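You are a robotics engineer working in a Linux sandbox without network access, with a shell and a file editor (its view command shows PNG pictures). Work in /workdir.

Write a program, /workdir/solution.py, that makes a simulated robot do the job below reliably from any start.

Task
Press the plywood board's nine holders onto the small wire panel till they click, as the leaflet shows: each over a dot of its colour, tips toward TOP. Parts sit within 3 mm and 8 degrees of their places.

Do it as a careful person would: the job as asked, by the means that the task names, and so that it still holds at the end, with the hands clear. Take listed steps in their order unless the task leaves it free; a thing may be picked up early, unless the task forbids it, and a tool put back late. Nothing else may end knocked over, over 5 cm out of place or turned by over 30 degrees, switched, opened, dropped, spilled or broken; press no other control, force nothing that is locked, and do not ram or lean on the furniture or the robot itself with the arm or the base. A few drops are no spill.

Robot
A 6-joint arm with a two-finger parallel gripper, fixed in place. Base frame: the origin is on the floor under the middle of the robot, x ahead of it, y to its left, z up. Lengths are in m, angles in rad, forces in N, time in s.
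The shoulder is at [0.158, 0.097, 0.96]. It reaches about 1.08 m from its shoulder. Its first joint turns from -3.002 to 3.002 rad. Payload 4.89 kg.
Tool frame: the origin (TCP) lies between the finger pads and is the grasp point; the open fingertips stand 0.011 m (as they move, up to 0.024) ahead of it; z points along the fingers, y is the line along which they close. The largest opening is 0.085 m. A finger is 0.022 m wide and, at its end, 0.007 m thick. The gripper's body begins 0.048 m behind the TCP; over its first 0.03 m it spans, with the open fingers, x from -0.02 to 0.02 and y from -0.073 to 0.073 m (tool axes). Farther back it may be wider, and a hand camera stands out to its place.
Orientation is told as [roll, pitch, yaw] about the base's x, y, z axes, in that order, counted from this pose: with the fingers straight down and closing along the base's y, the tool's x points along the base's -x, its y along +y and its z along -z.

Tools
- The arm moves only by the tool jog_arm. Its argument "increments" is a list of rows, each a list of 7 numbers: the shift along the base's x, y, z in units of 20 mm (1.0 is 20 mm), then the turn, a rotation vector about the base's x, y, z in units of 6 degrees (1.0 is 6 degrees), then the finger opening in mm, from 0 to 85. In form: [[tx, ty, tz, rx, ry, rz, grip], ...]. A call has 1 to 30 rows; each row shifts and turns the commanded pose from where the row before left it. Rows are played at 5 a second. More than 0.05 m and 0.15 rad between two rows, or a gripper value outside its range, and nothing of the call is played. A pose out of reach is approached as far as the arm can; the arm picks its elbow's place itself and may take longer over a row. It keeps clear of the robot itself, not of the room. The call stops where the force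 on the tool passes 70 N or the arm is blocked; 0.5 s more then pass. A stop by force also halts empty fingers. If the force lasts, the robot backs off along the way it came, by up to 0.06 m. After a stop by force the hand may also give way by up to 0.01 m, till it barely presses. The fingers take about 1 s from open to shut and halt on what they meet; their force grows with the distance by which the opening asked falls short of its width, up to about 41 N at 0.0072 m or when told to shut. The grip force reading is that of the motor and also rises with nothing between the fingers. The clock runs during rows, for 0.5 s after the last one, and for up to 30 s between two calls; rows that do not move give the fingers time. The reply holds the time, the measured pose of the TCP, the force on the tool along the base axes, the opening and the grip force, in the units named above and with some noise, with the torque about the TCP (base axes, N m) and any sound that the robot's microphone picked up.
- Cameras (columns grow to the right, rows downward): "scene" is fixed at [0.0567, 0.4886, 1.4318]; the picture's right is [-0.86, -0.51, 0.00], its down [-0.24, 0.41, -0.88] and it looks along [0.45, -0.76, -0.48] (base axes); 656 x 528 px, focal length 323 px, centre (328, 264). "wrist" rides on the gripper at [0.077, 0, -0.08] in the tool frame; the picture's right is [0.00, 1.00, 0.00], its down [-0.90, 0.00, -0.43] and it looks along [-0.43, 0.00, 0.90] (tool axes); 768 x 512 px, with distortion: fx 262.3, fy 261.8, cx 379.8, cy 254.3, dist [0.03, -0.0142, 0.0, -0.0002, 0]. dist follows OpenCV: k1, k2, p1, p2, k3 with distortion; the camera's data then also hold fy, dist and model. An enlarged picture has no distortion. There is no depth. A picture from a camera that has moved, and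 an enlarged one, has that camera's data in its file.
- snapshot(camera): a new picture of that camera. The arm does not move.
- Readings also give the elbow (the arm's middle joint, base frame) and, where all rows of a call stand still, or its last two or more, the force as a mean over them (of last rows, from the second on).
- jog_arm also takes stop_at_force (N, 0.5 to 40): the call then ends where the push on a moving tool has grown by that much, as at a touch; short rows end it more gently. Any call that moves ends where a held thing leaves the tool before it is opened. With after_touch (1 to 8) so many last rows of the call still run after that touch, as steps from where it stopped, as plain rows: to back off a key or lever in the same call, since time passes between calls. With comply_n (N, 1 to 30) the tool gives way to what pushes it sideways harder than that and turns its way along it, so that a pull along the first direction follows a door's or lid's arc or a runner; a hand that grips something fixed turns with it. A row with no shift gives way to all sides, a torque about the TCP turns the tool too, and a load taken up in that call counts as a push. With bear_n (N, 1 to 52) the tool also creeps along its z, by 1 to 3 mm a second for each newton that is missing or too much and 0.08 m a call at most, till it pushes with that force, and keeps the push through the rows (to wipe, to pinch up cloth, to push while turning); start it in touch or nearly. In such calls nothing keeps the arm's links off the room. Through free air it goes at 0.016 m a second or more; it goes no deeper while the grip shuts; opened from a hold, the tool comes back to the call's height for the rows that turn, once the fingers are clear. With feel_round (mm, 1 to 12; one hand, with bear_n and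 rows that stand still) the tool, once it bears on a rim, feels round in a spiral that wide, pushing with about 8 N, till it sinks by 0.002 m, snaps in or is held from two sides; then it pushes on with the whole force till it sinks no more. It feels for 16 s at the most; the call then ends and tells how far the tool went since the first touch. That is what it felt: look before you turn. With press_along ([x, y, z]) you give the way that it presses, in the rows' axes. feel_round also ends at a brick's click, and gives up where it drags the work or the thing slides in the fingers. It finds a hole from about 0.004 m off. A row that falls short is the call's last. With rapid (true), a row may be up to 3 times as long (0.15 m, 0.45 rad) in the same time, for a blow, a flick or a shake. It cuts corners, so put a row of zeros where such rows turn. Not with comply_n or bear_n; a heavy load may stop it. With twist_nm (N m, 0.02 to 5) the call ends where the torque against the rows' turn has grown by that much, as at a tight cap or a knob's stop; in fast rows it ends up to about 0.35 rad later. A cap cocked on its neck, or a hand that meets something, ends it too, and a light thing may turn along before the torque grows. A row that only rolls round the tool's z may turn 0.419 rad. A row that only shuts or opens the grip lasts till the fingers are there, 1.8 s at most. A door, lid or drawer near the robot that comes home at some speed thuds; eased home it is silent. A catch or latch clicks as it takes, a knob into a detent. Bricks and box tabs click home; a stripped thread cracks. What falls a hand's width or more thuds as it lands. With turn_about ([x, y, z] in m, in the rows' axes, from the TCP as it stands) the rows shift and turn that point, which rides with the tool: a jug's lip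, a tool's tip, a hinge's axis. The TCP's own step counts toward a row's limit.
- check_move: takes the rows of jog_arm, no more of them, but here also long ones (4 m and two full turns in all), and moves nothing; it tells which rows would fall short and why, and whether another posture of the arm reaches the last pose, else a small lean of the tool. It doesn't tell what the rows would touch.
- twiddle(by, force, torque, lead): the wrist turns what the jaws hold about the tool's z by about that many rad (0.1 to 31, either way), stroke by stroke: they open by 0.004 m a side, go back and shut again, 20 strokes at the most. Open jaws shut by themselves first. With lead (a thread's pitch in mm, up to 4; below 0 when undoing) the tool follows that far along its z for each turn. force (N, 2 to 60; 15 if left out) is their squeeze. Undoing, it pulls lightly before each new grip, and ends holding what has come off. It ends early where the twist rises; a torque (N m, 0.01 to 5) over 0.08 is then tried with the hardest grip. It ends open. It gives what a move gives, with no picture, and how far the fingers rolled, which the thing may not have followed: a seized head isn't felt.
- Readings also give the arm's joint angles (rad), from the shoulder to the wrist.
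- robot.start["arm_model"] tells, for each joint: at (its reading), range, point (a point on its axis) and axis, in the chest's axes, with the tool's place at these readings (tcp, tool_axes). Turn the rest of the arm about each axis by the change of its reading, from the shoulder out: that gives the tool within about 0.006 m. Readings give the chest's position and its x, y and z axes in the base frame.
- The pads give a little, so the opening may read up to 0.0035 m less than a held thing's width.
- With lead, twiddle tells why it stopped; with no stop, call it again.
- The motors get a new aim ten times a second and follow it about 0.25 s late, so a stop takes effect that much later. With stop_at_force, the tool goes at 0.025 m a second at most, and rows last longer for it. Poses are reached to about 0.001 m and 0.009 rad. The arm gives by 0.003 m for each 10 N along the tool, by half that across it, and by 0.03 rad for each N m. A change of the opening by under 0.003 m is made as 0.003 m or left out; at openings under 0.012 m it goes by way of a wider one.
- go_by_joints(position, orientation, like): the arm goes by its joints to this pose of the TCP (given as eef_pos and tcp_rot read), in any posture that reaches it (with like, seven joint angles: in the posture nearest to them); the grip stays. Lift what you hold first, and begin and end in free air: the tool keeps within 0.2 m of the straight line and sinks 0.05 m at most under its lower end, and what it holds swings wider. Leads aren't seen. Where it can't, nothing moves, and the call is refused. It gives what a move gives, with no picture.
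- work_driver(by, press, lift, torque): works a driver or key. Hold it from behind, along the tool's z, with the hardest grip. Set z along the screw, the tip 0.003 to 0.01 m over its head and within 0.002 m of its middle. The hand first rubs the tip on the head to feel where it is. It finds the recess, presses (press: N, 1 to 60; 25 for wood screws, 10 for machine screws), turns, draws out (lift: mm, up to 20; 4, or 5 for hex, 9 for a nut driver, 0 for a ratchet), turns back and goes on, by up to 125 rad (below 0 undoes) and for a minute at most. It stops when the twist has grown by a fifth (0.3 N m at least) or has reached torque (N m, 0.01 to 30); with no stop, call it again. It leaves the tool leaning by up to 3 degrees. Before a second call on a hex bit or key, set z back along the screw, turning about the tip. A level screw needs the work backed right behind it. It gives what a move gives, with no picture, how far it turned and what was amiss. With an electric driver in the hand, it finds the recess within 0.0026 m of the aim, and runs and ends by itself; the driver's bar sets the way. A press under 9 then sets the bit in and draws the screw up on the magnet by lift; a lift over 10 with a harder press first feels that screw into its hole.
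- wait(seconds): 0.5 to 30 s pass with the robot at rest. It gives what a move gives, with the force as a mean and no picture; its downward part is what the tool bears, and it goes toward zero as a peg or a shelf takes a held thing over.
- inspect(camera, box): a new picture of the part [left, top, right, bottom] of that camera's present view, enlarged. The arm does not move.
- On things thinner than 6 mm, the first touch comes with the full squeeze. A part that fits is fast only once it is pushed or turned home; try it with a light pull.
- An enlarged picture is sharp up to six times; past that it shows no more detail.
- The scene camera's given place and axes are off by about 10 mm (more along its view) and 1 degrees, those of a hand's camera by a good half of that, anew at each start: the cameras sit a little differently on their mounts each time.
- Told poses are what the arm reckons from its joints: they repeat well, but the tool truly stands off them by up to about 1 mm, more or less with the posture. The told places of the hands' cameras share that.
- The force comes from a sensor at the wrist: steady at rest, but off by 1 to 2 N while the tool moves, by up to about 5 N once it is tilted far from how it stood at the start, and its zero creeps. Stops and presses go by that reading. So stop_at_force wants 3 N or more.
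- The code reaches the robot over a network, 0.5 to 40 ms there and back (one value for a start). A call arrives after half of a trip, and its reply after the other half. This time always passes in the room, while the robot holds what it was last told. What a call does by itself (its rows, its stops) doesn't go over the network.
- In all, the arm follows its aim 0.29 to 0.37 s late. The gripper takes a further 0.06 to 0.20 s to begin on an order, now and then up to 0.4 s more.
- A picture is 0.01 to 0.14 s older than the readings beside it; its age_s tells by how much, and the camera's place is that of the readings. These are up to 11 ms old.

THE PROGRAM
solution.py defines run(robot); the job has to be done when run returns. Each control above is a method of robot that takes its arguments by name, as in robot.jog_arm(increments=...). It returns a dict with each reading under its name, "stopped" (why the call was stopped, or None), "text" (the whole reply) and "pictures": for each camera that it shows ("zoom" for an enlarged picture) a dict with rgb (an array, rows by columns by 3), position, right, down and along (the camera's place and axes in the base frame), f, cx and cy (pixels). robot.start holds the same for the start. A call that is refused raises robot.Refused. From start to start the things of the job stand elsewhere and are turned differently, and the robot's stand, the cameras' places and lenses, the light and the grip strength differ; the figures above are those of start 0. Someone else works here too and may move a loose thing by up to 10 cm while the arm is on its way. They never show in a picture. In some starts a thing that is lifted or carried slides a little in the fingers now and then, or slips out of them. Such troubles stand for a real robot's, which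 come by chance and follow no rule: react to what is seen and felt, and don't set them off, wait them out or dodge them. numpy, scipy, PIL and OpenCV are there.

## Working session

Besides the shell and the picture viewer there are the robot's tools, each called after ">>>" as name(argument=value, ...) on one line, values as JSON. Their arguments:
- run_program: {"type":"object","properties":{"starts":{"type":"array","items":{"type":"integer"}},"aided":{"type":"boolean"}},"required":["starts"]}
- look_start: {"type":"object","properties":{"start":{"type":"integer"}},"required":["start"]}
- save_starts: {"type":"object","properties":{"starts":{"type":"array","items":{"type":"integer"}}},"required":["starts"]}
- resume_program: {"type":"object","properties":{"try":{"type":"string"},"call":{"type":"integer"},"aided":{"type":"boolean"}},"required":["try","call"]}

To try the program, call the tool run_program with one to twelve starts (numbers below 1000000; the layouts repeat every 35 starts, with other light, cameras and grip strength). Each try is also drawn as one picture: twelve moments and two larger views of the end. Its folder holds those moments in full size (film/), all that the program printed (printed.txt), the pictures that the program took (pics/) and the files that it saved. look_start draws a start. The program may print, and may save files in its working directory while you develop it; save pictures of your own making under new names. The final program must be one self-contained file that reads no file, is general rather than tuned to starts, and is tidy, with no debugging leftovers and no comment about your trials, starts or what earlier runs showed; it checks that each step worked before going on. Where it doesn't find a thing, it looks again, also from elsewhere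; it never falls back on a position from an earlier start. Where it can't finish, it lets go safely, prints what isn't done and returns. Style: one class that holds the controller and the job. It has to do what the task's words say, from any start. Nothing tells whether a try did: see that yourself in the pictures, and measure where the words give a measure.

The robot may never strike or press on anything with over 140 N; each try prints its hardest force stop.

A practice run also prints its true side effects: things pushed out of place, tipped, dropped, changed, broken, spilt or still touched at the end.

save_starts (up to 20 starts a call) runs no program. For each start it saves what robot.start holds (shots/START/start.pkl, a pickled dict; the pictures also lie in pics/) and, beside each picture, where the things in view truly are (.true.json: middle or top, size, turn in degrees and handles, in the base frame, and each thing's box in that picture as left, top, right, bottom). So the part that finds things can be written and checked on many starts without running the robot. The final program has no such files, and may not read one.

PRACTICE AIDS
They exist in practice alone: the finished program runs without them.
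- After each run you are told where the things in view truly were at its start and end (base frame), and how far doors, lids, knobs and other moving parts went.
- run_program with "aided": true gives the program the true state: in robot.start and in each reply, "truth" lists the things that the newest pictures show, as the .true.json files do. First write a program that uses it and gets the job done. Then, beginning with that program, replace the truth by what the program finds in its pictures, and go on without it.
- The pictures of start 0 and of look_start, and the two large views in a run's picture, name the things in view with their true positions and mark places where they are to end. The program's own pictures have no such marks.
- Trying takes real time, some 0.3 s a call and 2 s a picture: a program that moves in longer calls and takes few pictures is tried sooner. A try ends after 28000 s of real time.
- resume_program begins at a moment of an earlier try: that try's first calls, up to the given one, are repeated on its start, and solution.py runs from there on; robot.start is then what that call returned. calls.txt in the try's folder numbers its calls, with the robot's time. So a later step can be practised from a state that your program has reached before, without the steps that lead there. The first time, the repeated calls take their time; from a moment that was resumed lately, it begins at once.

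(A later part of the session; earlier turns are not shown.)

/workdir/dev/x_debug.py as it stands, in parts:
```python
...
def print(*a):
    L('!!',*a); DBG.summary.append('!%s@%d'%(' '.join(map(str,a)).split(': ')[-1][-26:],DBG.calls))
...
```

>>> run_program(starts=[1052,1055,1057,1063,1064,1069])

```text
start 1052: the program ran to its end; ended at 1647 s after 961 calls; force stops 0; side effects: none; picture: runs/048_start1052/film.png
truly, at the start (base frame, m): caliper sleeve middle [0.653, 0.248, 0.878], turned 145.0 degrees; pliers fork middle [0.592, -0.062, 0.873], turned 35.0 degrees; long clip hook middle [0.773, 0.184, 0.877], turned 78.0 degrees; long clip hook middle [0.677, -0.272, 0.877], turned 56.0 degrees; pen loop middle [0.696, -0.203, 0.878], turned 136.0 degrees; pen loop middle [0.594, 0.252, 0.869], turned 177.0 degrees; short clip hook middle [0.711, 0.177, 0.878], turned 136.0 degrees; short clip hook middle [0.593, -0.211, 0.869], turned -86.0 degrees; short clip hook middle [0.816, -0.293, 0.869], turned 96.0 degrees; small wire panel middle [0.701, -0.02, 0.879], turned -90.0 degrees; tool panel project board middle [0.705, -0.02, 0.876], turned -90.0 degrees
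truly, at the end (base frame, m): caliper sleeve middle [0.737, 0.09, 0.884], turned -90.0 degrees; pliers fork middle [0.737, 0.017, 0.894], turned -90.0 degrees; long clip hook middle [0.737, -0.129, 0.9], turned -90.0 degrees; long clip hook middle [0.737, -0.056, 0.9], turned -90.0 degrees; pen loop middle [0.701, 0.053, 0.889], turned 90.0 degrees; pen loop middle [0.701, -0.093, 0.889], turned -90.0 degrees; short clip hook middle [0.664, 0.09, 0.888], turned -90.0 degrees; short clip hook middle [0.664, -0.02, 0.888], turned -90.0 degrees; short clip hook middle [0.664, -0.129, 0.888], turned -90.0 degrees; small wire panel middle [0.701, -0.02, 0.879], turned -90.0 degrees; tool panel project board middle [0.705, -0.02, 0.876], turned -90.0 degrees; printed hook middle [0.881, -0.016, 0.864], turned -140.0 degrees; thick printed peg middle [0.855, 0.055, 0.875], turned -90.0 degrees; bench scale tare button middle [0.879, -0.255, 0.879], slid to -0.0 (shut 0.0, open 0.002); printed peg middle [0.87, 0.105, 0.875], turned -90.0 degrees; printed test cube middle [0.96, -0.035, 0.87], turned -75.0 degrees
truly, parts that move: bench scale tare button slides from 0 (shut) to 2 (open) mm: -0 at the start, -0 to -0 on the way, -0 at the end; printer file button slides from 0 (shut) to 2 (open) mm: -0 at the start, -0 to -0 on the way, -0 at the end; printer heat button slides from 0 (shut) to 2 (open) mm: -0 at the start, -0 to -0 on the way, -0 at the end; printer print button slides from 0 (shut) to 2 (open) mm: -0 at the start, -0 to -0 on the way, -0 at the end
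Setback: the grip on the pliers fork failed
Setback: the pen loop slipped out of the fingers
Setback: the pen loop slipped out of the fingers
Setback: the fingers met something on their way to the short clip hook
All nine holders are pressed home.

start 1055: the program ran to its end; ended at 1504 s after 950 calls; force stops 0; side effects: none; picture: runs/048_start1055/film.png
truly, at the start (base frame, m): caliper sleeve middle [0.574, -0.589, 0.869], turned 121.0 degrees; pliers fork middle [0.253, -0.754, 0.877], turned 133.0 degrees; long clip hook middle [0.509, -0.477, 0.877], turned -29.0 degrees; long clip hook middle [0.176, -0.659, 0.868], turned -130.0 degrees; pen loop middle [0.237, -0.875, 0.879], turned 50.0 degrees; pen loop middle [0.588, -0.465, 0.878], turned -166.0 degrees; short clip hook middle [0.651, -0.501, 0.869], turned 53.0 degrees; short clip hook middle [0.204, -0.77, 0.878], turned 123.0 degrees; short clip hook middle [0.152, -0.79, 0.878], turned -94.0 degrees
truly, at the end (base frame, m): caliper sleeve middle [0.479, -0.564, 0.884], turned 45.0 degrees; pliers fork middle [0.428, -0.616, 0.894], turned -135.0 degrees; long clip hook middle [0.376, -0.667, 0.9], turned -135.0 degrees; long clip hook middle [0.324, -0.719, 0.9], turned -135.0 degrees; pen loop middle [0.324, -0.667, 0.889], turned 45.0 degrees; pen loop middle [0.428, -0.564, 0.889], turned 45.0 degrees; short clip hook middle [0.273, -0.667, 0.888], turned -135.0 degrees; short clip hook middle [0.428, -0.513, 0.888], turned -134.0 degrees; short clip hook middle [0.35, -0.59, 0.888], turned -135.0 degrees; small wire panel middle [0.376, -0.616, 0.879], turned -135.0 degrees; tool panel project board middle [0.378, -0.619, 0.876], turned -135.0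 degrees; bench scale tare button middle [0.335, -0.908, 0.879], slid to -0.0 (shut 0.0, open 0.002); printed hook middle [0.506, -0.74, 0.864], turned 175.0 degrees; thick printed peg middle [0.537, -0.672, 0.875], turned -135.0 degrees; filament scrap middle [0.286, -0.963, 0.861], turned -105.0 degrees; printed peg middle [0.583, -0.647, 0.875], turned -135.0 degrees
truly, parts that move: bench scale tare button slides from 0 (shut) to 2 (open) mm: -0 at the start, -0 to -0 on the way, -0 at the end; print bed slides from -32 (shut) to 32 (open) mm: -0 at the start, -0 to -0 on the way, -0 at the end; printer file button slides from 0 (shut) to 2 (open) mm: -0 at the start, -0 to -0 on the way, -0 at the end
Setback: the pliers fork slipped out of the fingers
Setback: the pen loop slipped out of the fingers
Setback: the pen loop slipped out of the fingers
Setback: the short clip hook slipped out of the fingers
All nine holders are pressed home.

start 1057: the program ran to its end; ended at 1173 s after 730 calls; force stops 0; side effects: none; picture: runs/048_start1057/film.png
truly, at the start (base frame, m): caliper sleeve middle [0.854, 0.319, 0.878], turned 173.0 degrees; pliers fork middle [0.913, -0.168, 0.876], turned -91.0 degrees; long clip hook middle [0.699, 0.39, 0.868], turned 78.0 degrees; long clip hook middle [0.721, -0.199, 0.878], turned 170.0 degrees; pen loop middle [0.693, -0.149, 0.875], turned 79.0 degrees; pen loop middle [0.734, 0.294, 0.878], turned -99.0 degrees; short clip hook middle [0.781, 0.309, 0.878], turned 0.0 degrees; short clip hook middle [0.92, -0.011, 0.874], turned -119.0 degrees; short clip hook middle [0.806, -0.104, 0.878], turned -162.0 degrees; small wire panel middle [0.801, 0.08, 0.879], turned -90.0 degrees
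truly, at the end (base frame, m): caliper sleeve middle [0.837, 0.189, 0.884], turned 90.0 degrees; pliers fork middle [0.837, 0.116, 0.894], turned -90.0 degrees; long clip hook middle [0.837, -0.03, 0.9], turned -90.0 degrees; long clip hook middle [0.837, 0.043, 0.9], turned -90.0 degrees; pen loop middle [0.801, 0.153, 0.889], turned -90.0 degrees; pen loop middle [0.801, 0.007, 0.889], turned 90.0 degrees; short clip hook middle [0.764, -0.03, 0.888], turned -90.0 degrees; short clip hook middle [0.764, 0.08, 0.888], turned -90.0 degrees; short clip hook middle [0.764, 0.189, 0.888], turned -90.0 degrees; small wire panel middle [0.801, 0.08, 0.879], turned -90.0 degrees; tool panel project board middle [0.805, 0.08, 0.876], turned -90.0 degrees; bench scale tare button middle [0.979, -0.155, 0.879], slid to -0.0 (shut 0.0, open 0.002); printed hook middle [0.981, 0.084, 0.864], turned -140.0 degrees; thick printed peg middle [0.955, 0.155, 0.875], turned -90.0 degrees; filament scrap middle [0.983, -0.228, 0.861], turned -60.0 degrees; printed peg middle [0.97, 0.205, 0.875], turned -90.0 degrees
truly, parts that move: bench scale tare button slides from 0 (shut) to 2 (open) mm: -0 at the start, -0 to -0 on the way, -0 at the end; printer heat button slides from 0 (shut) to 2 (open) mm: -0 at the start, -0 to -0 on the way, -0 at the end
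All nine holders are pressed home.

start 1063: the program ran to its end; ended at 1332 s after 808 calls; force stops 0; side effects: none; picture: runs/048_start1063/film.png
truly, at the start (base frame, m): caliper sleeve middle [0.868, 0.159, 0.869], turned -176.0 degrees; pliers fork middle [0.838, -0.123, 0.879], turned 28.0 degrees; long clip hook middle [0.747, 0.268, 0.877], turned 72.0 degrees; long clip hook middle [0.637, -0.127, 0.868], turned -93.0 degrees; pen loop middle [0.866, -0.058, 0.875], turned -151.0 degrees; pen loop middle [0.681, 0.363, 0.879], turned 96.0 degrees; short clip hook middle [0.68, 0.287, 0.878], turned 40.0 degrees; short clip hook middle [0.736, -0.102, 0.878], turned 124.0 degrees; short clip hook middle [0.779, -0.146, 0.878], turned 77.0 degrees; tool panel leaflet middle [0.805, -0.47, 0.993], turned -110.0 degrees
truly, at the end (base frame, m): caliper sleeve middle [0.787, 0.19, 0.884], turned 90.0 degrees; pliers fork middle [0.787, 0.117, 0.894], turned -90.0 degrees; long clip hook middle [0.787, 0.044, 0.9], turned -90.0 degrees; long clip hook middle [0.787, -0.029, 0.9], turned -90.0 degrees; pen loop middle [0.751, 0.154, 0.889], turned -90.0 degrees; pen loop middle [0.751, 0.008, 0.889], turned -90.0 degrees; short clip hook middle [0.714, 0.19, 0.888], turned -90.0 degrees; short clip hook middle [0.714, 0.081, 0.888], turned -90.0 degrees; short clip hook middle [0.714, -0.029, 0.888], turned -90.0 degrees; small wire panel middle [0.751, 0.081, 0.879], turned -90.0 degrees; tool panel project board middle [0.755, 0.08, 0.876], turned -90.0 degrees; bench scale tare button middle [0.929, -0.155, 0.879], slid to -0.0 (shut 0.0, open 0.002); printed hook middle [0.931, 0.084, 0.864], turned -140.0 degrees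; thick printed peg middle [0.905, 0.155, 0.875], turned -90.0 degrees; filament scrap middle [0.933, -0.228, 0.861], turned -60.0 degrees; printed peg middle [0.92, 0.205, 0.875], turned -90.0 degrees
truly, parts that move: bench scale tare button slides from 0 (shut) to 2 (open) mm: -0 at the start, -0 to -0 on the way, -0 at the end; printer file button slides from 0 (shut) to 2 (open) mm: -0 at the start, -0 to -0 on the way, -0 at the end; print bed slides from -32 (shut) to 32 (open) mm: -0 at the start, -0 to -0 on the way, -0 at the end
All nine holders are pressed home.

start 1064: the program ran to its end; ended at 1358 s after 847 calls; force stops 0; side effects: none; picture: runs/048_start1064/film.png
truly, at the start (base frame, m): caliper sleeve middle [0.839, 0.327, 0.878], turned 179.0 degrees; pliers fork middle [0.892, -0.052, 0.877], turned 77.0 degrees; long clip hook middle [0.83, 0.396, 0.877], turned -45.0 degrees; long clip hook middle [0.789, -0.12, 0.877], turned 179.0 degrees; pen loop middle [0.907, -0.104, 0.878], turned 73.0 degrees; pen loop middle [0.775, 0.405, 0.878], turned -164.0 degrees; short clip hook middle [0.883, 0.44, 0.869], turned -174.0 degrees; short clip hook middle [0.831, -0.153, 0.878], turned 176.0 degrees; short clip hook middle [0.844, -0.072, 0.878], turned 70.0 degrees
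truly, at the end (base frame, m): caliper sleeve middle [0.887, 0.239, 0.884], turned 90.0 degrees; pliers fork middle [0.887, 0.166, 0.894], turned -90.0 degrees; long clip hook middle [0.887, 0.02, 0.9], turned -89.0 degrees; long clip hook middle [0.887, 0.093, 0.9], turned -90.0 degrees; pen loop middle [0.851, 0.057, 0.889], turned -90.0 degrees; pen loop middle [0.851, 0.203, 0.889], turned 90.0 degrees; short clip hook middle [0.814, 0.02, 0.888], turned -90.0 degrees; short clip hook middle [0.814, 0.239, 0.888], turned -90.0 degrees; short clip hook middle [0.814, 0.13, 0.888], turned -90.0 degrees; small wire panel middle [0.851, 0.13, 0.879], turned -90.0 degrees; tool panel project board middle [0.855, 0.13, 0.876], turned -90.0 degrees; bench scale tare button middle [1.029, -0.105, 0.879], slid to -0.0 (shut 0.0, open 0.002); printed hook middle [1.031, 0.134, 0.864], turned -140.0 degrees; thick printed peg middle [1.005, 0.205, 0.875], turned -90.0 degrees; bench scale middle [1.115, -0.05, 0.869], turned -90.0 degrees; filament scrap middle [1.033, -0.178, 0.861], turned -60.0 degrees
truly, parts that move: bench scale tare button slides from 0 (shut) to 2 (open) mm: -0 at the start, -0 to -0 on the way, -0 at the end; printer file button slides from 0 (shut) to 2 (open) mm: -0 at the start, -0 to -0 on the way, -0 at the end; printer heat button slides from 0 (shut) to 2 (open) mm: -0 at the start, -0 to -0 on the way, -0 at the end; printer print button slides from 0 (shut) to 2 (open) mm: -0 at the start, -0 to -0 on the way, -0 at the end; print bed slides from -32 (shut) to 32 (open) mm: -0 at the start, -0 to -0 on the way, -0 at the end
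All nine holders are pressed home.

start 1069: the program ran to its end; ended at 1327 s after 803 calls; force stops 0; side effects: none; picture: runs/048_start1069/film.png
truly, at the start (base frame, m): caliper sleeve middle [0.749, 0.231, 0.878], turned 124.0 degrees; pliers fork middle [0.777, -0.195, 0.877], turned 2.0 degrees; long clip hook middle [0.804, 0.235, 0.877], turned -94.0 degrees; long clip hook middle [0.811, -0.292, 0.877], turned 163.0 degrees; pen loop middle [0.705, -0.241, 0.878], turned 137.0 degrees; pen loop middle [0.692, 0.24, 0.878], turned 155.0 degrees; short clip hook middle [0.747, 0.186, 0.878], turned 99.0 degrees; short clip hook middle [0.768, -0.264, 0.878], turned 49.0 degrees; short clip hook middle [0.865, -0.287, 0.869], turned 96.0 degrees; small wire panel middle [0.751, -0.02, 0.879], turned -90.0 degrees; tool panel project board middle [0.755, -0.02, 0.876], turned -90.0 degrees
truly, at the end (base frame, m): caliper sleeve middle [0.788, 0.09, 0.884], turned -90.0 degrees; pliers fork middle [0.788, 0.017, 0.894], turned -90.0 degrees; long clip hook middle [0.788, -0.129, 0.9], turned -90.0 degrees; long clip hook middle [0.788, -0.056, 0.9], turned -90.0 degrees; pen loop middle [0.751, -0.092, 0.889], turned 90.0 degrees; pen loop middle [0.751, 0.054, 0.889], turned -91.0 degrees; short clip hook middle [0.715, 0.09, 0.888], turned -90.0 degrees; short clip hook middle [0.715, -0.019, 0.888], turned -90.0 degrees; short clip hook middle [0.715, -0.129, 0.888], turned -90.0 degrees; small wire panel middle [0.751, -0.019, 0.879], turned -90.0 degrees; tool panel project board middle [0.755, -0.02, 0.876], turned -90.0 degrees; bench scale tare button middle [0.929, -0.255, 0.879], slid to -0.0 (shut 0.0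, open 0.002); printed hook middle [0.931, -0.016, 0.864], turned -140.0 degrees; thick printed peg middle [0.905, 0.055, 0.875], turned -90.0 degrees; filament scrap middle [0.933, -0.328, 0.861], turned -60.0 degrees; printed peg middle [0.92, 0.105, 0.875], turned -90.0 degrees
truly, parts that move: bench scale tare button slides from 0 (shut) to 2 (open) mm: -0 at the start, -0 to -0 on the way, -0 at the end
Setback: the short clip hook slipped out of the fingers
All nine holders are pressed home.
```

```bash
cd /workdir; md5sum solution.py dev/final_v2.py; cat runs/04[78]_*/printed.txt | sed -E 's/(caliper sleeve|pliers fork|long clip hook|short clip hook|pen loop)/X/' | sort | uniq -c; echo "tries with slips: $(grep -l slipped runs/04[78]_*/printed.txt | wc -l)"; grep -n "#" solution.py | grep -v -- "-----"; grep -n "^class \|^import \|^from \|print(" solution.py
```

```text
1b11d6cdcf06440115aec600f1ba1601  solution.py
1b11d6cdcf06440115aec600f1ba1601  dev/final_v2.py
     12 All nine holders are pressed home.
      1 Setback: the X is no longer where it was
     22 Setback: the X slipped out of the fingers
      4 Setback: the fingers met something on their way to the X
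      1 Setback: the grip on the X failed
tries with slips: 9
30:# The leaflet's steps: the holder's colour and its wire crossing, in cells from the panel's middle.
46:GRADE_COSTS = (np.inf, 1.2, 0.3, 0.0)  # by how much room the fingers have
265:HEADINGS = (-2.0, 2.15)  # beyond these the arm meets the mast on the robot's pedestal
273:# A finger's boxes have y counted from its pad's face and z from its tip.
881:    if sunk > 0.7 * MM:  # one view can't tell a slide from a shift across the fingers; a slide is likelier
964:        rising = rising[solid | (level < 3)]  # the lowest levels may overhang, as a scale's plate does
1142:        if self.gap > 2.5 * MM:  # the fingers have caught it again
1711:        least = 2.5 * MM if move.kind == "tow" else move.width - 4.5 * MM  # pinched by its edges, it may turn
1724:        if exposure > 40 * MM:  # away from the desk's edge before anything else
1981:        easy = 11.0 if self.strays() else 6.0  # a holder hardly slides on the wires
14:from collections import Counter
15:from functools import cache
16:from itertools import combinations, cycle, product
17:from types import SimpleNamespace as Record
19:import cv2
20:import numpy as np
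21:from scipy import ndimage
22:from scipy.optimize import least_squares
23:from scipy.spatial import ConvexHull
24:from scipy.spatial.transform import Rotation
1065:class Setback(Exception):
1069:class PanelFitter:
1951:            print(setback)
2056:            print(f"Setback: {trouble}")
2112:        print(f"Not done: step {undone}." if undone else "All nine holders are pressed home.")
```

View /workdir/runs/048_start1069/film.png

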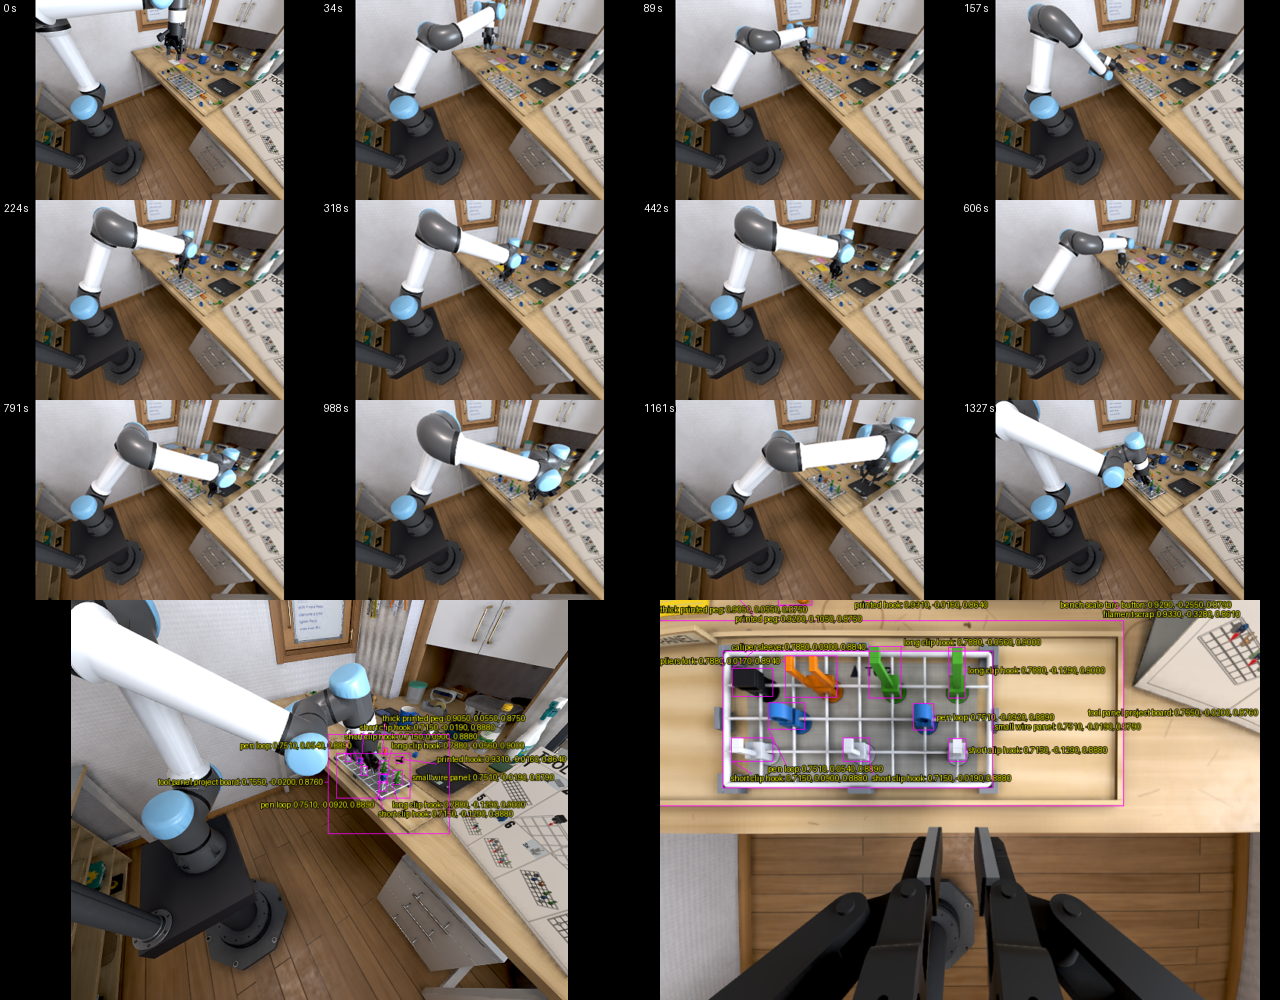

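```bash
cd /workdir && md5sum solution.py dev/final_v2.py && python -c "import ast;t=ast.parse(open('solution.py').read());print([ (type(n).__name__, getattr(n,'name','')) for n in t.body if isinstance(n,(ast.ClassDef,ast.FunctionDef))])" && wc -l solution.py && grep -n "open(\|truth\|np.load\|pickle\|imwrite" solution.py; ls runs | tail -14
```

```text
1b11d6cdcf06440115aec600f1ba1601  solution.py
1b11d6cdcf06440115aec600f1ba1601  dev/final_v2.py
[('FunctionDef', 'unit'), ('FunctionDef', 'dot'), ('FunctionDef', 'frame'), ('FunctionDef', 'turn'), ('FunctionDef', 'spin'), ('FunctionDef', 'inverse'), ('FunctionDef', 'apply'), ('FunctionDef', 'shifted'), ('FunctionDef', 'difference'), ('FunctionDef', 'grid'), ('FunctionDef', 'box'), ('FunctionDef', 'corners'), ('FunctionDef', 'skin'), ('FunctionDef', 'board_boxes'), ('FunctionDef', 'rod_axis'), ('FunctionDef', 'holder_pieces'), ('FunctionDef', 'face_planes'), ('FunctionDef', 'inside'), ('FunctionDef', 'blocked'), ('FunctionDef', 'creases'), ('FunctionDef', 'spread_out'), ('FunctionDef', 'side_rests'), ('FunctionDef', 'holder_shape'), ('FunctionDef', 'gap_to_rods'), ('FunctionDef', 'tip_reach'), ('FunctionDef', 'on_both_fingers'), ('FunctionDef', 'arm_measures'), ('FunctionDef', 'posture'), ('FunctionDef', 'glide'), ('FunctionDef', 'height_field'), ('FunctionDef', 'padded'), ('FunctionDef', 'headroom'), ('FunctionDef', 'relief'), ('FunctionDef', 'project'), ('FunctionDef', 'rays'), ('FunctionDef', 'within'), ('FunctionDef', 'sample'), ('FunctionDef', 'blurred'), ('FunctionDef', 'find_panel'), ('FunctionDef', 'dot_centres'), ('FunctionDef', 'calibrate'), ('FunctionDef', 'sections'), ('FunctionDef', 'paint'), ('FunctionDef', 'tints'), ('FunctionDef', 'wood_tint'), ('FunctionDef', 'sort_pixels'), ('FunctionDef', 'evidence'), ('FunctionDef',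 'likely_places'), ('FunctionDef', 'leverage'), ('FunctionDef', 'nudged'), ('FunctionDef', 'middle_of'), ('FunctionDef', 'apart'), ('FunctionDef', 'trial_poses'), ('FunctionDef', 'squeeze_in'), ('FunctionDef', 'distinct'), ('FunctionDef', 'edge_search'), ('FunctionDef', 'visible_edges'), ('FunctionDef', 'snap_to_edges'), ('FunctionDef', 'overlap'), ('FunctionDef', 'off_the_ground'), ('FunctionDef', 'cropped'), ('FunctionDef', 'on_plywood'), ('FunctionDef', 'on_crossing'), ('FunctionDef', 'fit_holder'), ('FunctionDef', 'distance_to'), ('FunctionDef', 'find_holders'), ('FunctionDef', 'tied'), ('FunctionDef', 'sight'), ('FunctionDef', 'sight_in_hand'), ('FunctionDef', 'sight_wires'), ('FunctionDef', 'beside_board'), ('FunctionDef', 'tall_things'), ('FunctionDef', 'count_views'), ('FunctionDef', 'flat_patches'), ('FunctionDef', 'low_things'), ('FunctionDef', 'thickness_map'), ('FunctionDef', 'grip_table'), ('FunctionDef', 'pinches'), ('FunctionDef', 'hand_height'), ('FunctionDef', 'lean'), ('FunctionDef', 'backed_off'), ('FunctionDef', 'free_spots'), ('ClassDef', 'Setback'), ('ClassDef', 'PanelFitter'), ('FunctionDef', 'run')]
2116 solution.py
045_start8
046_start17
047_start1051
047_start1060
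047_start1062
047_start1068
047_start1080
047_start1081
048_start1052
048_start1055
048_start1057
048_start1063
048_start1064
048_start1069
```

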